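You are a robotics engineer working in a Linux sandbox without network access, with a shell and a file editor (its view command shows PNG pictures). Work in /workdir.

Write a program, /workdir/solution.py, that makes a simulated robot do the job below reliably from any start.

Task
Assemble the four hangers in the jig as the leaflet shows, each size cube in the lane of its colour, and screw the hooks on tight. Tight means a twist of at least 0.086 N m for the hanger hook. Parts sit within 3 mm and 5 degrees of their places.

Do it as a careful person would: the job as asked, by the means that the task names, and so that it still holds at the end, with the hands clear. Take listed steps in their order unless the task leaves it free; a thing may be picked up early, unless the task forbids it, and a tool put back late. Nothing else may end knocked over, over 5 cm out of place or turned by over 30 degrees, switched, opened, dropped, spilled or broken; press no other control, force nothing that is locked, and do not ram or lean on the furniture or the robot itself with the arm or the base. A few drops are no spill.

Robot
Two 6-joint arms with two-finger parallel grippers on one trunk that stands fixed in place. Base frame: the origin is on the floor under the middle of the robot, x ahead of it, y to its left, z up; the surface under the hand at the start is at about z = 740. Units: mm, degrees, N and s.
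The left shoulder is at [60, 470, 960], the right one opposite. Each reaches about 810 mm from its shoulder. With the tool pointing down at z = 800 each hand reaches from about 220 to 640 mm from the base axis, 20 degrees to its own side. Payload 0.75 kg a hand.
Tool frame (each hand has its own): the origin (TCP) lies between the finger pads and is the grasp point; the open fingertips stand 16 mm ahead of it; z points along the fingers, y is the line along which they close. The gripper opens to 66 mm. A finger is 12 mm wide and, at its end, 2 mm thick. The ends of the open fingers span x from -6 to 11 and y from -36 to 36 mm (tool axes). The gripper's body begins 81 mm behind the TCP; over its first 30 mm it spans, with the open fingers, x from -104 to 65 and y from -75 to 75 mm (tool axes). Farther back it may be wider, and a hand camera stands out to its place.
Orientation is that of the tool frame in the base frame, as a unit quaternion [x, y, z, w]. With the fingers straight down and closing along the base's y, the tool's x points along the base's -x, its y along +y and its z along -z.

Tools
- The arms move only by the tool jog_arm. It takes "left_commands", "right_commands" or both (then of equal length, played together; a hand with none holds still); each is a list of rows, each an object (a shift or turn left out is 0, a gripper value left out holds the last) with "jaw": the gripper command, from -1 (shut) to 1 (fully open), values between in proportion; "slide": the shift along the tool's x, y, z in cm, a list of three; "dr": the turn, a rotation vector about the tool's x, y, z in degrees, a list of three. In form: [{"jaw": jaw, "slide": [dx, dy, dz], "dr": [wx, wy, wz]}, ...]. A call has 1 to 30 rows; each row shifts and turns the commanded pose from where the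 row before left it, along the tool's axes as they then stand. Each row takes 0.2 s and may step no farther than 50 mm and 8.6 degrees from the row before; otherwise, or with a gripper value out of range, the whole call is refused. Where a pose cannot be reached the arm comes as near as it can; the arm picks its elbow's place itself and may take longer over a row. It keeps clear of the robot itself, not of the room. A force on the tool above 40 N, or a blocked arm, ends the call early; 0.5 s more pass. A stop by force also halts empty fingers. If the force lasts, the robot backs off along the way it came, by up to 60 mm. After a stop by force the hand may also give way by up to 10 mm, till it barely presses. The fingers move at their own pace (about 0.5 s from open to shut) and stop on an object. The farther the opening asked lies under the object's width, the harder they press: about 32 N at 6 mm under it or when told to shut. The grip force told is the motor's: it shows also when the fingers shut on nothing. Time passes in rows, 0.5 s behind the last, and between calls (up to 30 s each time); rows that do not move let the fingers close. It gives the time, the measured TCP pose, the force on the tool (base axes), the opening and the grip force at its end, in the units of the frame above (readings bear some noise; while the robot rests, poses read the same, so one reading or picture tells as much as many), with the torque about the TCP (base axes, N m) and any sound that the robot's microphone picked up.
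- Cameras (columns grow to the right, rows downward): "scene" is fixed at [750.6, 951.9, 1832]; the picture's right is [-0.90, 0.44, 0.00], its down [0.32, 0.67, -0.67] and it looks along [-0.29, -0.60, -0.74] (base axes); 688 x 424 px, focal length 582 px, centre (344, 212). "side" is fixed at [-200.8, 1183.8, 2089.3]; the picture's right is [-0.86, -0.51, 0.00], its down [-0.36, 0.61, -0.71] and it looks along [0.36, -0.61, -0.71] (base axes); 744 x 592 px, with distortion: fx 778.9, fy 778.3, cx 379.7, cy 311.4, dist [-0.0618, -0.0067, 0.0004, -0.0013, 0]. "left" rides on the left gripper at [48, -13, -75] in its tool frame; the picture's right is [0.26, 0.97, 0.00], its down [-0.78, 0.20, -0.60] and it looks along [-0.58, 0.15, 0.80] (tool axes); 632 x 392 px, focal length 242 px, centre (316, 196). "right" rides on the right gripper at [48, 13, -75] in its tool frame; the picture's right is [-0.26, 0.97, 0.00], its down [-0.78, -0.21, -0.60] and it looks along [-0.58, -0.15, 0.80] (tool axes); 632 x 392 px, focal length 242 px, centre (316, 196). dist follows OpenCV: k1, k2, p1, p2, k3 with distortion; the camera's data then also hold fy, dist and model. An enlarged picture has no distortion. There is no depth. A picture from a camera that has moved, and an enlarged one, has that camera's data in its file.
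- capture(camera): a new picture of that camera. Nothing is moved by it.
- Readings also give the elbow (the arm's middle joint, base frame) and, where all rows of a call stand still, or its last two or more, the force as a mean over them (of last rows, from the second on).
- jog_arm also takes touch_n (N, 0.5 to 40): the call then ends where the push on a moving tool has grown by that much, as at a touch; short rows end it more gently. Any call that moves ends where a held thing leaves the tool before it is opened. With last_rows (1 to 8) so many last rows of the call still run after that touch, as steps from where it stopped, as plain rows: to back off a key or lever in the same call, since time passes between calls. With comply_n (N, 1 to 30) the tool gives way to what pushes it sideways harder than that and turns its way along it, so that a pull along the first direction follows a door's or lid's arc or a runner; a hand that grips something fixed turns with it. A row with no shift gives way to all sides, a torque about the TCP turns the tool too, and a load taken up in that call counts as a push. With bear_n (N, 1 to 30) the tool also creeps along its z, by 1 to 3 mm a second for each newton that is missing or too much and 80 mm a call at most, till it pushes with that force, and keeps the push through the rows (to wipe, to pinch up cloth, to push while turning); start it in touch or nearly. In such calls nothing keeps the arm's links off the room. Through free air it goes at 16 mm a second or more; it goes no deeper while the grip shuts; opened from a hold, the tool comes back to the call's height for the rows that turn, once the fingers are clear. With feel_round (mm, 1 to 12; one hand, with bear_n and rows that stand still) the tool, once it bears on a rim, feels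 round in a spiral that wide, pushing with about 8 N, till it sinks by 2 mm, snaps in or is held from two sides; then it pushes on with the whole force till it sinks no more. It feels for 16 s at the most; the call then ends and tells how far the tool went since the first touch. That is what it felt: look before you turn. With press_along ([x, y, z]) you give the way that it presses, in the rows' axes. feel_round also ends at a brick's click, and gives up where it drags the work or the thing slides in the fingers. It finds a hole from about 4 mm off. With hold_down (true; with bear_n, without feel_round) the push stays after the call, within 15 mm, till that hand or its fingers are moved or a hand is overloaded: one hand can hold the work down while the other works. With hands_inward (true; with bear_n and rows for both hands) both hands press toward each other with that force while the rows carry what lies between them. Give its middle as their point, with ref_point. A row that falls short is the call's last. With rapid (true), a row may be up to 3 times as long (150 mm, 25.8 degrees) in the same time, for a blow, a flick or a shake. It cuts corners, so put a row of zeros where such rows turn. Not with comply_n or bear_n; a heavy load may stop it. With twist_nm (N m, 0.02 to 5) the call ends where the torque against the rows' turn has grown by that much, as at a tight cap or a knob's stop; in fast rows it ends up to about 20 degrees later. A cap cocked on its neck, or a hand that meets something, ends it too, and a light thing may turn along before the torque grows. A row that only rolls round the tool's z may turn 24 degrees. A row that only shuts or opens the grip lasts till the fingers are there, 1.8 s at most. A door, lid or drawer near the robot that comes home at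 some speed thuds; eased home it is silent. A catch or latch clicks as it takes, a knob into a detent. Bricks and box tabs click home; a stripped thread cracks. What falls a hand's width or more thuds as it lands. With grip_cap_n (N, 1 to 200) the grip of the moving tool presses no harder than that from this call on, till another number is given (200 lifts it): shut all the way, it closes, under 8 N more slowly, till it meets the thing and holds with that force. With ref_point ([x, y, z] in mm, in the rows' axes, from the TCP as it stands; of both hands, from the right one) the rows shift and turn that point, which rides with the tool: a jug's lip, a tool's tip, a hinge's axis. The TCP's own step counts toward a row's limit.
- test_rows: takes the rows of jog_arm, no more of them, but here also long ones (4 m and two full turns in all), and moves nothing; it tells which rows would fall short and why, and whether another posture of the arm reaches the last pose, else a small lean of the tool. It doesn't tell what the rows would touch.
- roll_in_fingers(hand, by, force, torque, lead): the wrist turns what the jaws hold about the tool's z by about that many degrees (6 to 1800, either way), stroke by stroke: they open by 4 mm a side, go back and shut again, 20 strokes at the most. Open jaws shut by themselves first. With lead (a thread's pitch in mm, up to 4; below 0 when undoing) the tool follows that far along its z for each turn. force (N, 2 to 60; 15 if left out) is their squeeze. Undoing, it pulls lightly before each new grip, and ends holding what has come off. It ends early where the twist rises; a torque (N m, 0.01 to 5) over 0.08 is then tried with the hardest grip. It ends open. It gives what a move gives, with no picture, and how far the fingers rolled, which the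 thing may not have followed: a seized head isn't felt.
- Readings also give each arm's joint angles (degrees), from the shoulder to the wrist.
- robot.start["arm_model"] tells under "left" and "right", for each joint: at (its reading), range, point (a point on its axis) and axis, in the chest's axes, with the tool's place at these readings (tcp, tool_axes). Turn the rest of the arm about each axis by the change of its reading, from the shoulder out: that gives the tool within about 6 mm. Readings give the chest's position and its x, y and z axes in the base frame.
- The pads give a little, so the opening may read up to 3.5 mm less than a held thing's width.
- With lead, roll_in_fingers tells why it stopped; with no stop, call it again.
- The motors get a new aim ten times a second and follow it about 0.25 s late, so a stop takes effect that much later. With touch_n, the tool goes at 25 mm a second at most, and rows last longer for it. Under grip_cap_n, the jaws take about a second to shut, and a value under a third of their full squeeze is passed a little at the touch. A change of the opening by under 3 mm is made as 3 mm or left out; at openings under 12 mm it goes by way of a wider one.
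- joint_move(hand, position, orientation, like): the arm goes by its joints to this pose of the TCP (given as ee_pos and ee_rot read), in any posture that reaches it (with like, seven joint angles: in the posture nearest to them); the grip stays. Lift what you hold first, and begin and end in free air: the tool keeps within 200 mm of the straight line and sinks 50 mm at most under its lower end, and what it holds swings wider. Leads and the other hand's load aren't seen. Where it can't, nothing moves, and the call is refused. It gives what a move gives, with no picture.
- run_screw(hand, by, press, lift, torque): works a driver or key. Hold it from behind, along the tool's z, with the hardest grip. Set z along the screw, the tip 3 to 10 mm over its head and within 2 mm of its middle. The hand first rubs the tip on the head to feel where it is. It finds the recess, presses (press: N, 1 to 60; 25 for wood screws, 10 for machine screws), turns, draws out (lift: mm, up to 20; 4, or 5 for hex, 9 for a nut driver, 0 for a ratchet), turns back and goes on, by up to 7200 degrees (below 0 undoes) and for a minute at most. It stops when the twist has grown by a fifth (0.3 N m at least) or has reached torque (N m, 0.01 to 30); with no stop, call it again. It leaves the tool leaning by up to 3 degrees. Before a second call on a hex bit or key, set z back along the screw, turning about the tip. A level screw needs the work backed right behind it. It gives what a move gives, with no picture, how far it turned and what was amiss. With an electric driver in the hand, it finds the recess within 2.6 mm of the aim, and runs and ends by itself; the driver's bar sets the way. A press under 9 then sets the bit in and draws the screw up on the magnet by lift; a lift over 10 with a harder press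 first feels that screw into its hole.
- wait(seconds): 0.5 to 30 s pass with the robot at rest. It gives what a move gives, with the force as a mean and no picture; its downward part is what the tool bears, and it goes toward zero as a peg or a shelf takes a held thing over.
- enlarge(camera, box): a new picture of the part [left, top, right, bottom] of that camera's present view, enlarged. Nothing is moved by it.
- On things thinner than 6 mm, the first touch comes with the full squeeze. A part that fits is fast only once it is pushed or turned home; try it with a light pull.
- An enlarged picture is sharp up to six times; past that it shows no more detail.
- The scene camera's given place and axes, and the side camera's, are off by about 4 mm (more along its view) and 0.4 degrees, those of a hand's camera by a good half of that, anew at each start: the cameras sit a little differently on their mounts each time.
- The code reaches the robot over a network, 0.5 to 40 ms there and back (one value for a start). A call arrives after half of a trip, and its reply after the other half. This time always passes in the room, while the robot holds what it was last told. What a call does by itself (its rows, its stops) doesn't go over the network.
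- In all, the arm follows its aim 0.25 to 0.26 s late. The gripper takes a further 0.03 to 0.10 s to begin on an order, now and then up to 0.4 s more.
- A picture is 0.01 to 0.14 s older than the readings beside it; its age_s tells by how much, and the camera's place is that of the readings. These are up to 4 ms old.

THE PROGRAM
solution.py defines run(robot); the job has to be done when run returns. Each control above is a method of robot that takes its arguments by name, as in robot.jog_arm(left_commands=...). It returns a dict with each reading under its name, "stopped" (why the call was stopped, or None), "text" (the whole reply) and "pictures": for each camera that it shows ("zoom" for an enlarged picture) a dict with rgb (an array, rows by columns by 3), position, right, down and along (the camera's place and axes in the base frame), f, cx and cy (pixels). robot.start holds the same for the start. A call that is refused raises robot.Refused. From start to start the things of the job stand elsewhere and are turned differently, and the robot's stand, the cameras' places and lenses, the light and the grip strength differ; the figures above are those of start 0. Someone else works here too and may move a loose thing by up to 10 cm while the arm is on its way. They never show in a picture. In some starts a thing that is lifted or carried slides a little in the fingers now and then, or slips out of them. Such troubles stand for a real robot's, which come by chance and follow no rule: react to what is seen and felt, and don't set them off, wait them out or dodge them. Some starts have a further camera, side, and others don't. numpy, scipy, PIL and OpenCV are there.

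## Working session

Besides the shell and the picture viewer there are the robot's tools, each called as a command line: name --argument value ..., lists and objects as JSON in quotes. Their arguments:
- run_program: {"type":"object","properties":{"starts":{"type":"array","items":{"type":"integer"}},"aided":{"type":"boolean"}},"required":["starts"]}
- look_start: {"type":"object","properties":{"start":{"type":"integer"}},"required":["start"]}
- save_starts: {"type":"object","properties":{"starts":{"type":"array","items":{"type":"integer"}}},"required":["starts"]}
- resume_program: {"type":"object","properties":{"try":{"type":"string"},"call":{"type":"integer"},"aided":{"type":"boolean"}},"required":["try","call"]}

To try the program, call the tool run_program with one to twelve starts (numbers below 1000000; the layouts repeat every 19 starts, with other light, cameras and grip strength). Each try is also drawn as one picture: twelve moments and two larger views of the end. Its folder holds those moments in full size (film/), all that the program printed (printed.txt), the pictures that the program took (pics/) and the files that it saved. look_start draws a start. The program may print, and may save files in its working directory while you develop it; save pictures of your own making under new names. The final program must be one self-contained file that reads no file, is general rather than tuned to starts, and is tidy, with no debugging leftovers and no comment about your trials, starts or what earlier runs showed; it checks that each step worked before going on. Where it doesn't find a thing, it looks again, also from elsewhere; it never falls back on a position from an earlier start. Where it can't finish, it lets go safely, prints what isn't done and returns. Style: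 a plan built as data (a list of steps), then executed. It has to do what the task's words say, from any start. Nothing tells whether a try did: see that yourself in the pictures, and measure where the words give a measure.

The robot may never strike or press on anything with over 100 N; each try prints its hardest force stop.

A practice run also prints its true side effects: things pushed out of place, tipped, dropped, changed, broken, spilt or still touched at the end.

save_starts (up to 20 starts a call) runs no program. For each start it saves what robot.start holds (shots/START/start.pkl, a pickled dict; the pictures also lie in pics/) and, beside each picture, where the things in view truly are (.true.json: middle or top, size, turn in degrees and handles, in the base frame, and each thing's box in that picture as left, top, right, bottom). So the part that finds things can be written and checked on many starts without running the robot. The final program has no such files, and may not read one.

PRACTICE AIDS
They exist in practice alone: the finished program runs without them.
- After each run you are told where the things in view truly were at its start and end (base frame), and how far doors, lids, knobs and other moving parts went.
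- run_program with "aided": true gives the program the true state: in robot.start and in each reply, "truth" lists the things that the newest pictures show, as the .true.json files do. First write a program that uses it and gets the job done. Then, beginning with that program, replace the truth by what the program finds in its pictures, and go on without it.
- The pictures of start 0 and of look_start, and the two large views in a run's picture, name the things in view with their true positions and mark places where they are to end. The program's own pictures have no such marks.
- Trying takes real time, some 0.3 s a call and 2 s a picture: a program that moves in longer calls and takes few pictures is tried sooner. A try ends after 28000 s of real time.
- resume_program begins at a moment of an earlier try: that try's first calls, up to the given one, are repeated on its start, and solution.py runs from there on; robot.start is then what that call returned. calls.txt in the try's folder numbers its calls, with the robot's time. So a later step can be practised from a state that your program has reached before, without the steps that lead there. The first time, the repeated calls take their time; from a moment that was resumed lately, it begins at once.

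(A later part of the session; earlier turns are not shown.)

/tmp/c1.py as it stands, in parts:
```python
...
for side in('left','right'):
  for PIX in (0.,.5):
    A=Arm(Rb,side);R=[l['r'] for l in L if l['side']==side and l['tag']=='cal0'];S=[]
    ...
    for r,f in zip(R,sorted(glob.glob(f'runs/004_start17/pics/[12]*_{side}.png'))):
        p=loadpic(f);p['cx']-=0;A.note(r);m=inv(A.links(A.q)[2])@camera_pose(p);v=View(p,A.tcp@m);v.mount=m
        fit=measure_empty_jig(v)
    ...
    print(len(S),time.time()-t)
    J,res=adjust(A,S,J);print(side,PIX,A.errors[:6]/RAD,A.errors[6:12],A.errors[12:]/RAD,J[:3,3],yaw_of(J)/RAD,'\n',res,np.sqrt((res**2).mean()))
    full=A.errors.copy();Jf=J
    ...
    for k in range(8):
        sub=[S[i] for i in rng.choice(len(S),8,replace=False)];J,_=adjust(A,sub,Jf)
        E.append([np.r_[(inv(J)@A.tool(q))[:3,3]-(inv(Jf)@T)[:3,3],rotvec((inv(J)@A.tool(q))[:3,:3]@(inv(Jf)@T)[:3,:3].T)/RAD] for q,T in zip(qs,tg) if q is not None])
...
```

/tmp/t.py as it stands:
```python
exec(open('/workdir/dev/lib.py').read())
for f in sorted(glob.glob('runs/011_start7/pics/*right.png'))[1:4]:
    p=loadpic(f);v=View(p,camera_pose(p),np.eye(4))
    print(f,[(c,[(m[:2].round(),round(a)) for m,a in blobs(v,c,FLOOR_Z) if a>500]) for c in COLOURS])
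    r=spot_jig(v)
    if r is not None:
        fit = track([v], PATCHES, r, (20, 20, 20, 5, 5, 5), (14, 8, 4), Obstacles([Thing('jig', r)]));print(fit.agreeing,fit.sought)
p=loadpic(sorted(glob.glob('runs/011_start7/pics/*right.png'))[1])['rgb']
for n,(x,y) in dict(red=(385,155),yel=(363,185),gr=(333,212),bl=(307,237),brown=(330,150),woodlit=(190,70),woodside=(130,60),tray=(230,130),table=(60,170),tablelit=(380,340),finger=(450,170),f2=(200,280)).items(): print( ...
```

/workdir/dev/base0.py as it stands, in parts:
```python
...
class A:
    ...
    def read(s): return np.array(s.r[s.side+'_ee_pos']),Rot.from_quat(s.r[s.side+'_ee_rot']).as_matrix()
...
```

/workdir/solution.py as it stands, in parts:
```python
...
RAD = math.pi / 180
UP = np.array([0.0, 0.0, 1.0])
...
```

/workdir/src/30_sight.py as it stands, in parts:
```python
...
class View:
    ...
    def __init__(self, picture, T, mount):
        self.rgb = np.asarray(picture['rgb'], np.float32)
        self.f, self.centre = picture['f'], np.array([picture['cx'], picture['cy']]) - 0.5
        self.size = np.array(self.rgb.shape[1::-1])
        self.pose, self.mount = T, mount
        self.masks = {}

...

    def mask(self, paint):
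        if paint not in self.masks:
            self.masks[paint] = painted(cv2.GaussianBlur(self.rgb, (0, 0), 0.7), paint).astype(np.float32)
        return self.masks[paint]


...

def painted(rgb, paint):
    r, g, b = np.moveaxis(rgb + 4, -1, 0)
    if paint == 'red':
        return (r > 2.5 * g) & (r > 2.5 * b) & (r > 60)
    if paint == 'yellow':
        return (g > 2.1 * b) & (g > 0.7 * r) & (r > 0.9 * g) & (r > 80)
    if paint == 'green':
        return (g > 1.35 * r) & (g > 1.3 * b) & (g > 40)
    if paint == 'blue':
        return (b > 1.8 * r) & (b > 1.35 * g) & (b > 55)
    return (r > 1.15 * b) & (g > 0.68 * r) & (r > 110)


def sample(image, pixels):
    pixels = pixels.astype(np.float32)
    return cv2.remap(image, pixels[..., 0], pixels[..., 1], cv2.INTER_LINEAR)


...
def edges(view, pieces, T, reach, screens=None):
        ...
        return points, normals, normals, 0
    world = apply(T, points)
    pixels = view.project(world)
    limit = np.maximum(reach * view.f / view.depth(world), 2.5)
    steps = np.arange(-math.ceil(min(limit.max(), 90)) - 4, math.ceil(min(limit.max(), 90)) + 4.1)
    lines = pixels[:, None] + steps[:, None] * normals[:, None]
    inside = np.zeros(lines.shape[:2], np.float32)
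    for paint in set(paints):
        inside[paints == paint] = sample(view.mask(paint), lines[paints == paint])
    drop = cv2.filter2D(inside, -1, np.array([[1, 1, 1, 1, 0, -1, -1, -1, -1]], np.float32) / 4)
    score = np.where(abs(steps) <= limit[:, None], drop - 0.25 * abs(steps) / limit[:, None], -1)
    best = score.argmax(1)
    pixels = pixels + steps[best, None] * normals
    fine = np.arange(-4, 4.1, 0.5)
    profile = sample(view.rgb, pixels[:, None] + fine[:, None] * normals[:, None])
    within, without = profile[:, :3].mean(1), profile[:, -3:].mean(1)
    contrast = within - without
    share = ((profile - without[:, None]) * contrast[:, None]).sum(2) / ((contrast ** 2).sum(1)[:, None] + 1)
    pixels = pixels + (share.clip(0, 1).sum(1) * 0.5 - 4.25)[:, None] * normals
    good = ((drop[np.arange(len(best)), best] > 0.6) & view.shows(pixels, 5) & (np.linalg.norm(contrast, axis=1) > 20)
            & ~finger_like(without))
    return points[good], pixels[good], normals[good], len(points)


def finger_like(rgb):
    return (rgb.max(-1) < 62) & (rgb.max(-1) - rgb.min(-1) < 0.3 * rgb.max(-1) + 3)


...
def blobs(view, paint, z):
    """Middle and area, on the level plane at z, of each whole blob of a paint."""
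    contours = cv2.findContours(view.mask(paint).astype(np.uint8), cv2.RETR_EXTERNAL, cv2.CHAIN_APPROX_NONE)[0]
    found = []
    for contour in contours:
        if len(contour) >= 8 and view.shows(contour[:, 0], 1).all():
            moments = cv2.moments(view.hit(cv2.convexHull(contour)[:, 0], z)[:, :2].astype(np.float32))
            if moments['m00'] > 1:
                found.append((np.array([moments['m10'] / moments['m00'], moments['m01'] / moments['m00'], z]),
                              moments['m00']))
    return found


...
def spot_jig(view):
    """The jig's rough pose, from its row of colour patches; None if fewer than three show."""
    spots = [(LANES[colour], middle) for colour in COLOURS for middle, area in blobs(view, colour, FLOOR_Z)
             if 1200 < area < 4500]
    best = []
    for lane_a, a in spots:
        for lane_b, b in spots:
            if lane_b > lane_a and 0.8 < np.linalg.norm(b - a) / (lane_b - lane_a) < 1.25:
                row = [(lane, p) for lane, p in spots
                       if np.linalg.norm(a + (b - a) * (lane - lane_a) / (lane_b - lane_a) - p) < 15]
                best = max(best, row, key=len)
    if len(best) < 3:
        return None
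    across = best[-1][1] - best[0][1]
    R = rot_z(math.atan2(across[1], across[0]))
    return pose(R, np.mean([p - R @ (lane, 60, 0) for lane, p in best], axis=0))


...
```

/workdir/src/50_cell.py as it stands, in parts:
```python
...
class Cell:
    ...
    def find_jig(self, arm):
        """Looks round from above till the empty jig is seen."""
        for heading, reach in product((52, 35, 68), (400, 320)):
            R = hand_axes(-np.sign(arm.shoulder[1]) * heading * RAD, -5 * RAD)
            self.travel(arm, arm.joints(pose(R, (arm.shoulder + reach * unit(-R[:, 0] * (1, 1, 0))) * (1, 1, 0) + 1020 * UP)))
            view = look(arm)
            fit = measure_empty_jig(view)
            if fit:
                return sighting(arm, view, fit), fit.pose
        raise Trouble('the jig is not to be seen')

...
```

View /tmp/m.png

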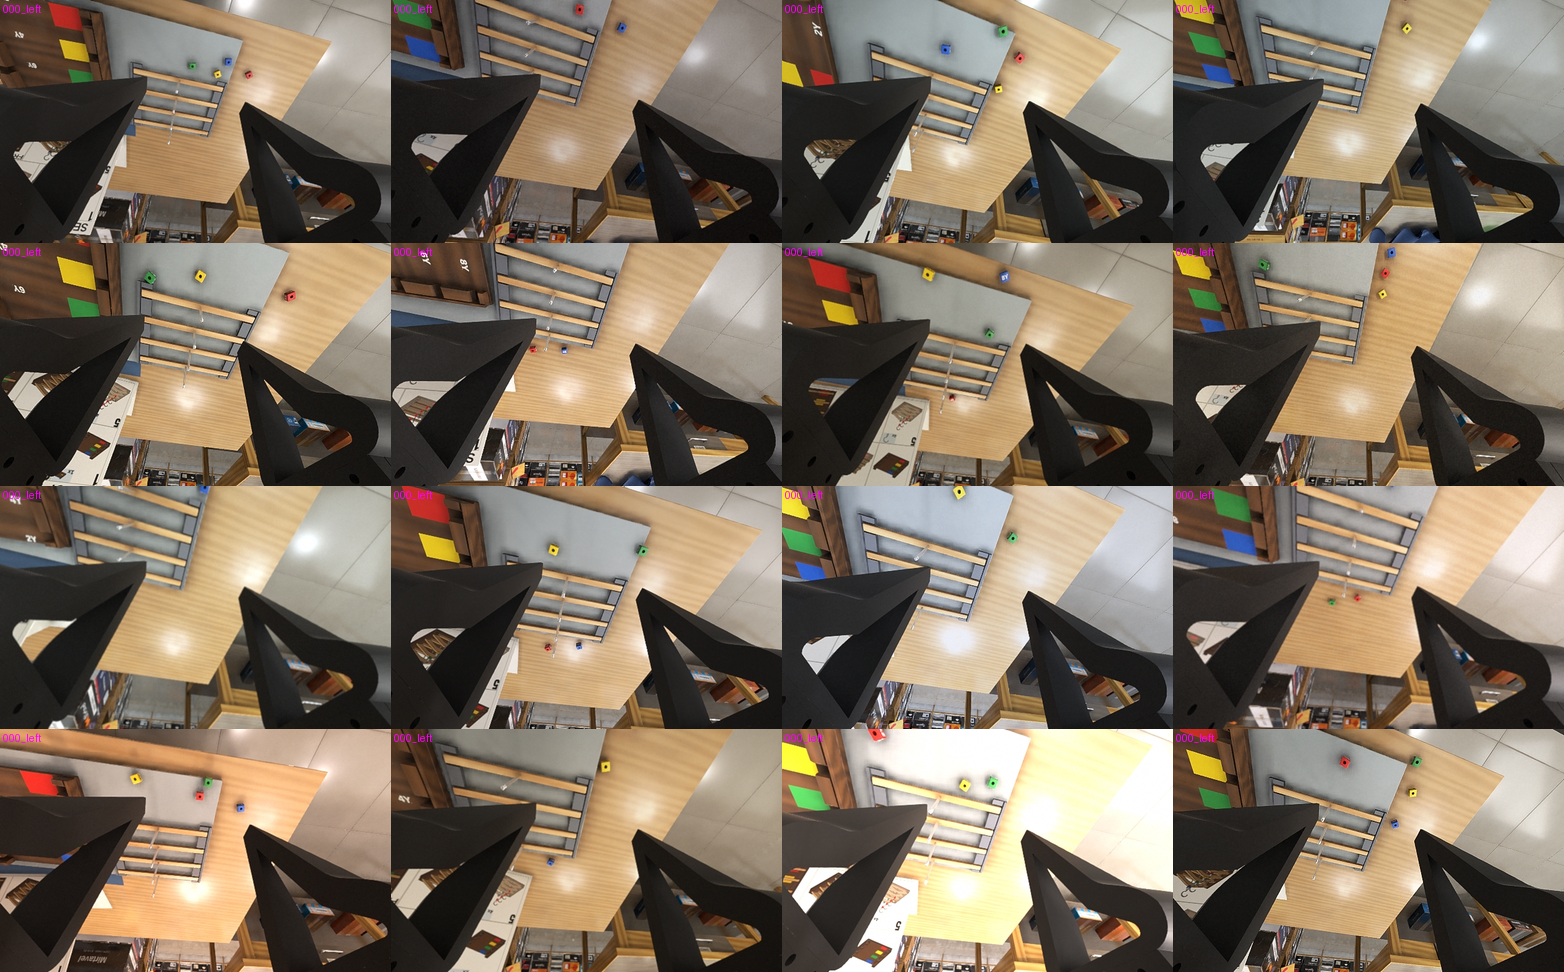

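```bash
cd /workdir; python3 - <<'E'
p='src/30_sight.py';s=open(p).read()
s=s.replace('''    def mask(self, paint):
        if paint not in self.masks:
            self.masks[paint] = painted(cv2.GaussianBlur(self.rgb, (0, 0), 0.7), paint).astype(np.float32)
        return self.masks[paint]
''','''    def tint(self, paint):
        if paint not in self.tints:
            self.tints[paint] = tint(cv2.GaussianBlur(self.rgb, (0, 0), 0.7), paint)
        return self.tints[paint]
''').replace("self.masks = {}","self.tints = {}")
a=s.index('def painted(');b=s.index('def sample(')
s=s[:a]+'''def tint(rgb, paint):
    """How strongly the colours lean to a paint: about 0.4 or more for the paint itself, about 0 for all else."""
    r, g, b = np.moveaxis(rgb, -1, 0)
    lean = {'red': lambda: np.minimum(r - g, r - 2.5 * g + 1.5 * b),
            'yellow': lambda: np.minimum(r - b, g - b - 1.3 * (r - g)),
            'green': lambda: g - np.maximum(r, b),
            'blue': lambda: b - np.maximum(r, g),
            'wood': lambda: g - b}[paint]()
    return np.maximum(lean, 0) / (rgb.max(-1) + 30)


'''+s[b:]
s=s.replace("sample(view.mask(paint), lines[paints == paint])","sample(view.tint(paint), lines[paints == paint])")
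s=s.replace('''    score = np.where(abs(steps) <= limit[:, None], drop - 0.25 * abs(steps) / limit[:, None], -1)
''','''    score = np.where(abs(steps) <= limit[:, None], drop * (1 - 0.3 * abs(steps) / limit[:, None]), -1)
''').replace("(drop[np.arange(len(best)), best] > 0.6)","(drop[np.arange(len(best)), best] > 0.12)")
s=s.replace('''    contours = cv2.findContours(view.mask(paint).astype(np.uint8), cv2.RETR_EXTERNAL, cv2.CHAIN_APPROX_NONE)[0]
    found = []
    for contour in contours:
''','''    masks = [(view.tint(paint) > level).astype(np.uint8) for level in (0.18, 0.27, 0.36, 0.45)]
    found = []
    for contour in [c for mask in masks for c in cv2.findContours(mask, cv2.RETR_EXTERNAL, cv2.CHAIN_APPROX_NONE)[0]]:
''')
s=s.replace('''                row = [(lane, p) for lane, p in spots
                       if np.linalg.norm(a + (b - a) * (lane - lane_a) / (lane_b - lane_a) - p) < 15]
''','''                row = sorted({lane: p for lane, p in spots
                              if np.linalg.norm(a + (b - a) * (lane - lane_a) / (lane_b - lane_a) - p) < 15}.items())
''')
s=s.replace("return (rgb.max(-1) < 62) &","return (rgb.max(-1) < 80) &")
open(p,'w').write(s)
p='src/50_cell.py';s=open(p).read()
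s=s.replace("product((52, 35, 68), (400, 320))","product((50, 35, 65), (470, 380))").replace("heading * RAD, -5 * RAD)","heading * RAD, 10 * RAD)").replace("+ 1020 * UP","+ 990 * UP")
open(p,'w').write(s)
E
sed -i 's/v=View(p,A.tcp@m);v.mount=m/v=View(p,A.tcp@m,m)/; s/for PIX in (0.,.5)/for PIX in (.5,)/; s/adjust(A,S,J)/adjust(S,J)/; s/adjust(A,sub,Jf)/adjust(sub,Jf)/' /tmp/c1.py; python3 /tmp/c1.py; python3 /tmp/t.py | head -6;  cat src/*.py dev/probe2.py > solution.py
```

```text
none s/111_left.png False
none s/122_left.png True
none s/139_left.png False
none s/143_left.png False
none s/160_left.png False
none s/164_left.png False
none s/187_left.png False
none s/200_left.png False
20 3.839303970336914
left 0.5 [ 0.    0.2  -0.19 -1.3   1.46 -0.61] [ 0.   -0.   -0.32  1.1  -0.37 -0.58] [-0.17 -0.13 -0.1 ] [464.56 -17.12 766.2 ] 0.32207056036591813 
 [0.76 1.84 1.48 1.06 1.56 1.52 0.91 1.31 1.25 2.68 1.5  1.44 1.04 1.06 0.64 0.79 1.52 1.55 1.14 1.36] 1.3914434010556542
  sub8 [0.23 0.19 0.64 0.05 0.03 0.01]
none /205_right.png True
none /261_right.png False
none /264_right.png True
none /293_right.png False
24 4.151252269744873
right 0.5 [ 0.    0.13 -0.04 -3.91  0.03  1.09] [-0.   -0.   -1.7   2.18  0.1  -1.01] [ 0.04 -0.08 -0.07] [472.87 -30.92 766.2 ] -1.194926482484219 
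 [2.01 2.44 3.14 1.64 2.94 1.66 1.13 2.26 2.32 0.97 1.82 1.33 1.99 1.53 2.3  2.   2.5  1.96 2.59 1.6  1.39 0.92 2.56 1.56] 2.025862733173417
  sub8 [0.2  0.23 0.5  0.03 0.05 0.02]
runs/011_start7/pics/007_right.png [('red', [(array([943., 181.]), 802), (array([320., -16.]), 1281), (array([942., 179.]), 565), (array([320., -16.]), 1133), (array([320., -16.]), 998), (array([321., -16.]), 756)]), ('yellow', [(array([1015.,  183.]), 762), (array([447., -19.]), 2211), (array([380., -10.]), 2663), (array([380., -10.]), 2497), (array([380., -10.]), 2256), (array([382.,  -6.]), 1500)]), ('green', [(array([449., -13.]), 2354), (array([449., -13.]), 2144), (array([449., -13.]), 1881)]), ('blue', [(array([516., -16.]), 2460), (array([516., -16.]), 2194), (array([516., -16.]), 1763)])]
35 55
runs/011_start7/pics/010_right.png [('red', [(array([969., 213.]), 842), (array([313., -11.]), 2648), (array([968., 211.]), 619), (array([313., -11.]), 2426), (array([313., -11.]), 2188), (array([313., -10.]), 1819)]), ('yellow', [(array([446., -36.]), 1018), (array([381., -12.]), 2586), (array([381., -12.]), 2405), (array([382., -11.]), 2008)]), ('green', [(array([449., -16.]), 2294), (array([449., -16.]), 2050), (array([449., -16.]), 1731)]), ('blue', [(array([516., -20.]), 2401), (array([516., -19.]), 2099), (array([516., -19.]), 1469)])]
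45 54
runs/011_start7/pics/012_right.png [('red', [(array([918., 242.]), 728), (array([ 848., -401.]), 2816), (array([ 832., -598.]), 8460), (array([313.,  -0.]), 2858), (array([918., 242.]), 587), (array([ 847., -401.]), 2456), (array([ 833., -599.]), 7704), (array([313.,  -0.]), 2703), (array([ 846., -401.]), 1689), (array([ 861., -629.]), 2342), (array([ 571., -584.]), 1313), (array([313.,  -0.]), 2532), (array([313.,   0.]), 2288)]), ('yellow', [(array([983., 257.]), 787), (array([369., -10.]), 744), (array([369., -11.]), 630)]), ('green', [(array([ 728., -601.]), 630), (array([ 726., -654.]), 893)]), ('blue', [(array([1020.,  264.]), 514), (array([526., -15.]), 2009), (array([526., -15.]), 1760)])]
red [251.78  96.89  88.22]
```

run_program --starts '[7]' --aided true

```text
start 7: the program crashed; ended at 67 s after 34 calls; force stops 0; side effects: none; picture: runs/012_start7/film.png
truly, at the start (base frame, mm): hanger jig middle [415.0, -70.0, 771.0], turned -90.0 degrees; hanger bar middle [385.0, 233.0, 799.0], turned -90.0 degrees; hanger yoke middle [385.0, -373.0, 781.0], turned -90.0 degrees; red size cube middle [276.0, 255.0, 760.0], turned -94.0 degrees; hanger bar middle [440.0, 233.0, 799.0], turned -90.0 degrees; hanger yoke middle [440.0, -373.0, 781.0], turned -90.0 degrees; yellow size cube middle [370.0, 386.0, 748.0], turned 120.0 degrees; hanger bar middle [495.0, 233.0, 799.0], turned -90.0 degrees; hanger yoke middle [495.0, -373.0, 781.0], turned -90.0 degrees; green size cube middle [353.0, 234.0, 760.0], turned 39.0 degrees; hanger bar middle [550.0, 233.0, 799.0], turned -90.0 degrees; hanger yoke middle [550.0, -373.0, 781.0], turned -90.0 degrees; blue size cube middle [237.0, 162.0, 748.0], turned 9.0 degrees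; hanger hook middle [305.0, -275.0, 789.0], turned 0.0 degrees; hanger hook middle [305.0, -343.0, 789.0], turned 0.0 degrees; hanger hook middle [305.0, -411.0, 789.0], turned 0.0 degrees
truly, at the end (base frame, mm): hanger jig middle [415.0, -70.0, 771.0], turned -90.0 degrees; hanger bar middle [385.0, 233.0, 799.0], turned -90.0 degrees; hanger yoke middle [385.0, -373.0, 781.0], turned -90.0 degrees; red size cube middle [276.0, 255.0, 760.0], turned -94.0 degrees; hanger bar middle [440.0, 233.0, 799.0], turned -90.0 degrees; hanger yoke middle [440.0, -373.0, 781.0], turned -90.0 degrees; yellow size cube middle [370.0, 386.0, 748.0], turned 120.0 degrees; hanger bar middle [495.0, 233.0, 799.0], turned -90.0 degrees; hanger yoke middle [495.0, -373.0, 781.0], turned -90.0 degrees; green size cube middle [353.0, 234.0, 760.0], turned 39.0 degrees; hanger bar middle [550.0, 233.0, 799.0], turned -90.0 degrees; hanger yoke middle [550.0, -373.0, 781.0], turned -90.0 degrees; blue size cube middle [237.0, 162.0, 748.0], turned 9.0 degrees; hanger hook middle [305.0, -275.0, 789.0], turned 0.0 degrees; hanger hook middle [305.0, -343.0, 789.0], turned 0.0 degrees; hanger hook middle [305.0, -411.0, 789.0], turned 0.0 degrees
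Traceback (most recent call last):
  File "solution.py", line 878, in run
    C=Cell(robot);C.calibrate();L,R=C.arms
                  ~~~~~~~~~~~^^
  File "solution.py", line 810, in calibrate
    first, rough = self.find_jig(arm)
                   ~~~~~~~~~~~~~^^^^^
  File "solution.py", line 800, in find_jig
    raise Trouble('the jig is not to be seen')
<run_path>.Trouble: the jig is not to be seen
```

```bash
cd /workdir; ls; wc -l src/*.py dev/*.py; cat src/10_geom.py src/15_shapes.py
```

```text
dev
dump.py
mont.py
pics
runs
shots
solution.py
src
start0
  126 src/10_geom.py
  142 src/15_shapes.py
  168 src/20_arm.py
  236 src/30_sight.py
   55 src/40_calib.py
  104 src/50_cell.py
   71 dev/arm1.py
   41 dev/base0.py
   19 dev/cam0.py
   28 dev/kin0.py
   18 dev/lib.py
   19 dev/plot.py
   79 dev/pnp0.py
    5 dev/probe1.py
   74 dev/probe2.py
 1185 total
import math
from dataclasses import dataclass
from functools import lru_cache
from itertools import product

import cv2
import numpy as np
from scipy.optimize import least_squares
from scipy.spatial.transform import Rotation

RAD = math.pi / 180
UP = np.array([0.0, 0.0, 1.0])


class Trouble(Exception):
    """A step did not work out; it may be tried again."""


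# ---------------------------------------------------------------- geometry

def rot_x(a):
    c, s = math.cos(a), math.sin(a)
    return np.array([[1, 0, 0], [0, c, -s], [0, s, c]])


def rot_y(a):
    c, s = math.cos(a), math.sin(a)
    return np.array([[c, 0, s], [0, 1, 0], [-s, 0, c]])


def rot_z(a):
    c, s = math.cos(a), math.sin(a)
    return np.array([[c, -s, 0], [s, c, 0], [0, 0, 1]])


def rot_of(vector):
    return cv2.Rodrigues(np.asarray(vector, float))[0]


def rotvec(R):
    return Rotation.from_matrix(R).as_rotvec()


def pose(R=None, p=(0, 0, 0)):
    T = np.eye(4)
    if R is not None:
        T[:3, :3] = R
    T[:3, 3] = p
    return T


def flat_pose(p, yaw):
    return pose(rot_z(yaw), p)


def inv(T):
    return pose(T[:3, :3].T, -T[:3, :3].T @ T[:3, 3])


def apply(T, points):
    return np.asarray(points, float) @ T[:3, :3].T + T[:3, 3]


def shifted(T, d):
    """T moved by d, in the axes of the frame that T is given in."""
    return pose(T[:3, :3], T[:3, 3] + d)


def raised(T, dz):
    return shifted(T, dz * UP)


def nudged(T, x):
    """T moved by x[:3] and turned by x[3:] about its own origin, in its own axes."""
    return T @ pose(rot_of(x[3:6]), x[:3])


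def turned_about(T, point, angle):
    """T turned about the vertical through the point."""
    R = rot_z(angle)
    return pose(R, point - R @ point) @ T


def between(A, B, s):
    turn = rotvec(A[:3, :3].T @ B[:3, :3])
    return pose(A[:3, :3] @ rot_of(s * turn), (1 - s) * A[:3, 3] + s * B[:3, 3])


def gap(A, B):
    """Distance and angle between two poses."""
    return np.linalg.norm(A[:3, 3] - B[:3, 3]), np.linalg.norm(rotvec(A[:3, :3].T @ B[:3, :3]))


def yaw_of(T):
    return math.atan2(T[1, 0], T[0, 0])


def wrap(a, period=2 * math.pi):
    return (a + period / 2) % period - period / 2


def unit(v):
    return v / np.linalg.norm(v, axis=-1, keepdims=True)


def hand_axes(heading, tilt, roll=0.0):
    """Fingers down, then tilted to point towards the heading. The camera is on the low side."""
    return rot_z(heading) @ rot_y(math.pi - tilt) @ rot_z(roll)




def slopes(function, x):
    here = function(x)
    return np.array([function(x + d) - here for d in np.eye(len(x)) * 1e-6]).T / 1e-6


def camera_pose(picture):
    axes = np.array([picture['right'], picture['down'], picture['along']]).T
    return pose(Rotation.from_matrix(axes).as_matrix(), picture['position'])


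def eased(steps):
    """Shares of a way, for a move of about that many full steps that starts and ends gently."""
    count = 1 + int(1.5 * steps)
    return (1 - np.cos(np.arange(1, count + 1) * math.pi / count)) / 2


# ---------------------------------------------------------------- shapes

COLOURS = ('red', 'yellow', 'green', 'blue')
LANES = dict(zip(COLOURS, (-105.0, -35.0, 35.0, 105.0)))    # across the jig; its y runs along the lanes
LABELS = np.array([[-119.8, -59.25, 0], [-49.75, -59.6, 0], [20.35, -58.85, 0], [90.4, -58.75, 0]])
TABLE_Z, TRAY_Z, FLOOR_Z = 740.0, 752.0, 766.2
BLOCK_TOP = 24.0        # this and the next heights are above the jig's floor
BAR_TOP, YOKE_TOP, CUBE_TOP, STUD_TOP = 12.0, 70.0, 86.0, 94.0


@dataclass
class Piece:
    """A convex piece of a thing: the hull of its corners, padded by a radius."""
    corners: np.ndarray
    radius: float = 0.0
    paint: str = ''


def box(x, y, z, radius=0.0, paint=''):
    corners = np.array([[a, b, c] for a in x for b in y for c in z], float)
    return Piece(corners - radius * np.sign(corners - corners.mean(0)), radius, paint)


def rod(a, b, radius, paint='chrome'):
    return Piece(np.array([a, b], float), radius, paint)


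def ring(radius, z, sides=16):
    a = np.arange(sides) * 2 * math.pi / sides
    return np.c_[radius * np.cos(a), radius * np.sin(a), np.full(sides, z)]


def yoke_pieces():
    stations = np.array([[0, 34, 58], [10, 34, 58], [22, 32, 56.5], [35, 28, 53], [50, 22, 46.5], [74, 11, 35.7],
                         [98, 0, 24.8], [122, 0, 14], [125, 0, 10]])
    return [Piece(np.array([[x, side * s[0], z] for x in (-7, 7) for s in pair for z in s[1:]]), 0, 'wood')
            for side in (-1, 1) for pair in zip(stations, stations[1:])]


def hook_pieces():
    wire = [(0, 0, 20), (0, 0, 29)] + [(20 * math.cos(a), 0, 53 + 20 * math.sin(a)) for a in np.arange(-60, 200, 22) * RAD]
    return ([Piece(np.r_[ring(6.5, 0), ring(6.5, 15), ring(2.5, 20)], 0, 'chrome')]
            + [rod(a, b, 2) for a, b in zip(wire, wire[1:])])


def jig_pieces():
    gaps = [-124.5] + [x + d for x in LANES.values() for d in (-7.5, 7.5)] + [124.5]
    ends = [box(x, y, (0, BLOCK_TOP)) for side in (-1, 1)
            for x, y in [((-124.5, 124.5), (127 * side, 134 * side))]
            + [(pair, (104 * side, 126 * side)) for pair in zip(gaps[::2], gaps[1::2])]]
    return [box((-128, 128), (-135, 135), (TRAY_Z - FLOOR_Z, 0))] + ends


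# A part's origin is on its axis, at its foot; a cube's is in its middle.
SHAPES = {
    'bar': [box((-7, 7), (y - 29, y + 29), (0, BAR_TOP), 2, 'wood') for y in np.linspace(-96, 96, 5)]
           + [rod((0, 0, BAR_TOP), (0, 0, STUD_TOP - 2.5), 2.5)],
    'yoke': yoke_pieces(),
    'cube': [box((-8, 8), (-8, 8), (-8, 8), 1)],
    'hook': hook_pieces(),
    'jig': jig_pieces(),
}
PATCHES = [box((x - 21, x + 21), (30, 90), (0,), 0, colour) for colour, x in LANES.items()]


def grid(x, y, z, spacing):
    axes = [np.linspace(*span, 2 + int((span[1] - span[0]) / spacing)) for span in (x, y, z)]
    points = np.stack(np.meshgrid(*axes), -1).reshape(-1, 3)
    return points[((points == points.min(0)) | (points == points.max(0))).any(1)]


@lru_cache(None)
def hand_points(opening):
    """Points on the fingers and on the body of a hand, in the tool frame."""
    fingers = [(x, side * (opening / 2 + y), 16 - back) for side in (-1, 1)
               for back in (0, 4, 9, 15, 22, 30, 40, 52, 64, 76, 88)
               for x in np.linspace(max(-3 - 0.35 * back, -28), min(7.5 + 0.28 * back, 28), 3 + back // 12)
               for y in (0.1 * back, min(2 + 0.42 * back, 27))]
    return np.r_[fingers, HAND_BODY]


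HAND_BODY = np.r_[grid((-24, 26), (-78, 78), (-114, -79), 17), grid((28, 67), (-25, 25), (-96, -72), 14),
                  grid((-106, -40), (-24, 24), (-135, -79), 24), grid((-38, 38), (-34, 34), (-235, -130), 26)]


@lru_cache(None)
def part_points(kind):
    """Points on a part, in its own frame."""
    points = []
    for piece in SHAPES[kind]:
        low, high = piece.corners.min(0) - piece.radius, piece.corners.max(0) + piece.radius
        points.append(piece.corners if kind in ('yoke', 'hook') else grid(*zip(low, high), 16))
    return np.unique(np.concatenate(points), axis=0)


@dataclass(eq=False)
class Thing:
    kind: str
    pose: np.ndarray
    colour: str = ''
    pieces: list = None

    def __post_init__(self):
        self.pieces = self.pieces or SHAPES[self.kind]

    @property
    def place(self):
        return self.pose[:3, 3]


class Obstacles:
    """The boxes round the pieces of some things."""

    def __init__(self, things):
        found = [(thing.pose, piece.corners.min(0) - piece.radius, piece.corners.max(0) + piece.radius)
                 for thing in things for piece in thing.pieces]
        self.axes = np.array([T[:3, :3] for T, _, _ in found])
        self.middles = np.array([apply(T, (low + high) / 2) for T, low, high in found])
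        self.halves = np.array([(high - low) / 2 for _, low, high in found])

    def local(self, points, chosen=slice(None)):
        return (points[None] - self.middles[chosen, None]) @ self.axes[chosen]

    def clearance(self, points, enough=40.0):
        """The least distance of the points from the boxes; below zero if one is inside."""
        low, high = points.min(0) - enough, points.max(0) + enough
        spans = np.einsum('bij,bj->bi', abs(self.axes), self.halves)
        near = ((self.middles + spans > low) & (self.middles - spans < high)).all(1)
        if not near.any():
            return enough
        beyond = abs(self.local(points, near)) - self.halves[near, None]
        return min(enough, (np.linalg.norm(np.maximum(beyond, 0), axis=2) + np.minimum(beyond.max(2), 0)).min())

    def hide(self, eye, points):
        """Which of the points cannot be seen from the eye."""
        start = self.local(eye[None])
        way = self.local(points) - start + 1e-9
        a, b = (-self.halves[:, None] - start) / way, (self.halves[:, None] - start) / way
        enter, leave = np.minimum(a, b).max(2), np.maximum(a, b).min(2)
        return ((enter < leave) & (leave > 0) & (enter < 1 - 2 / np.linalg.norm(way, axis=2))).any(0)
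```

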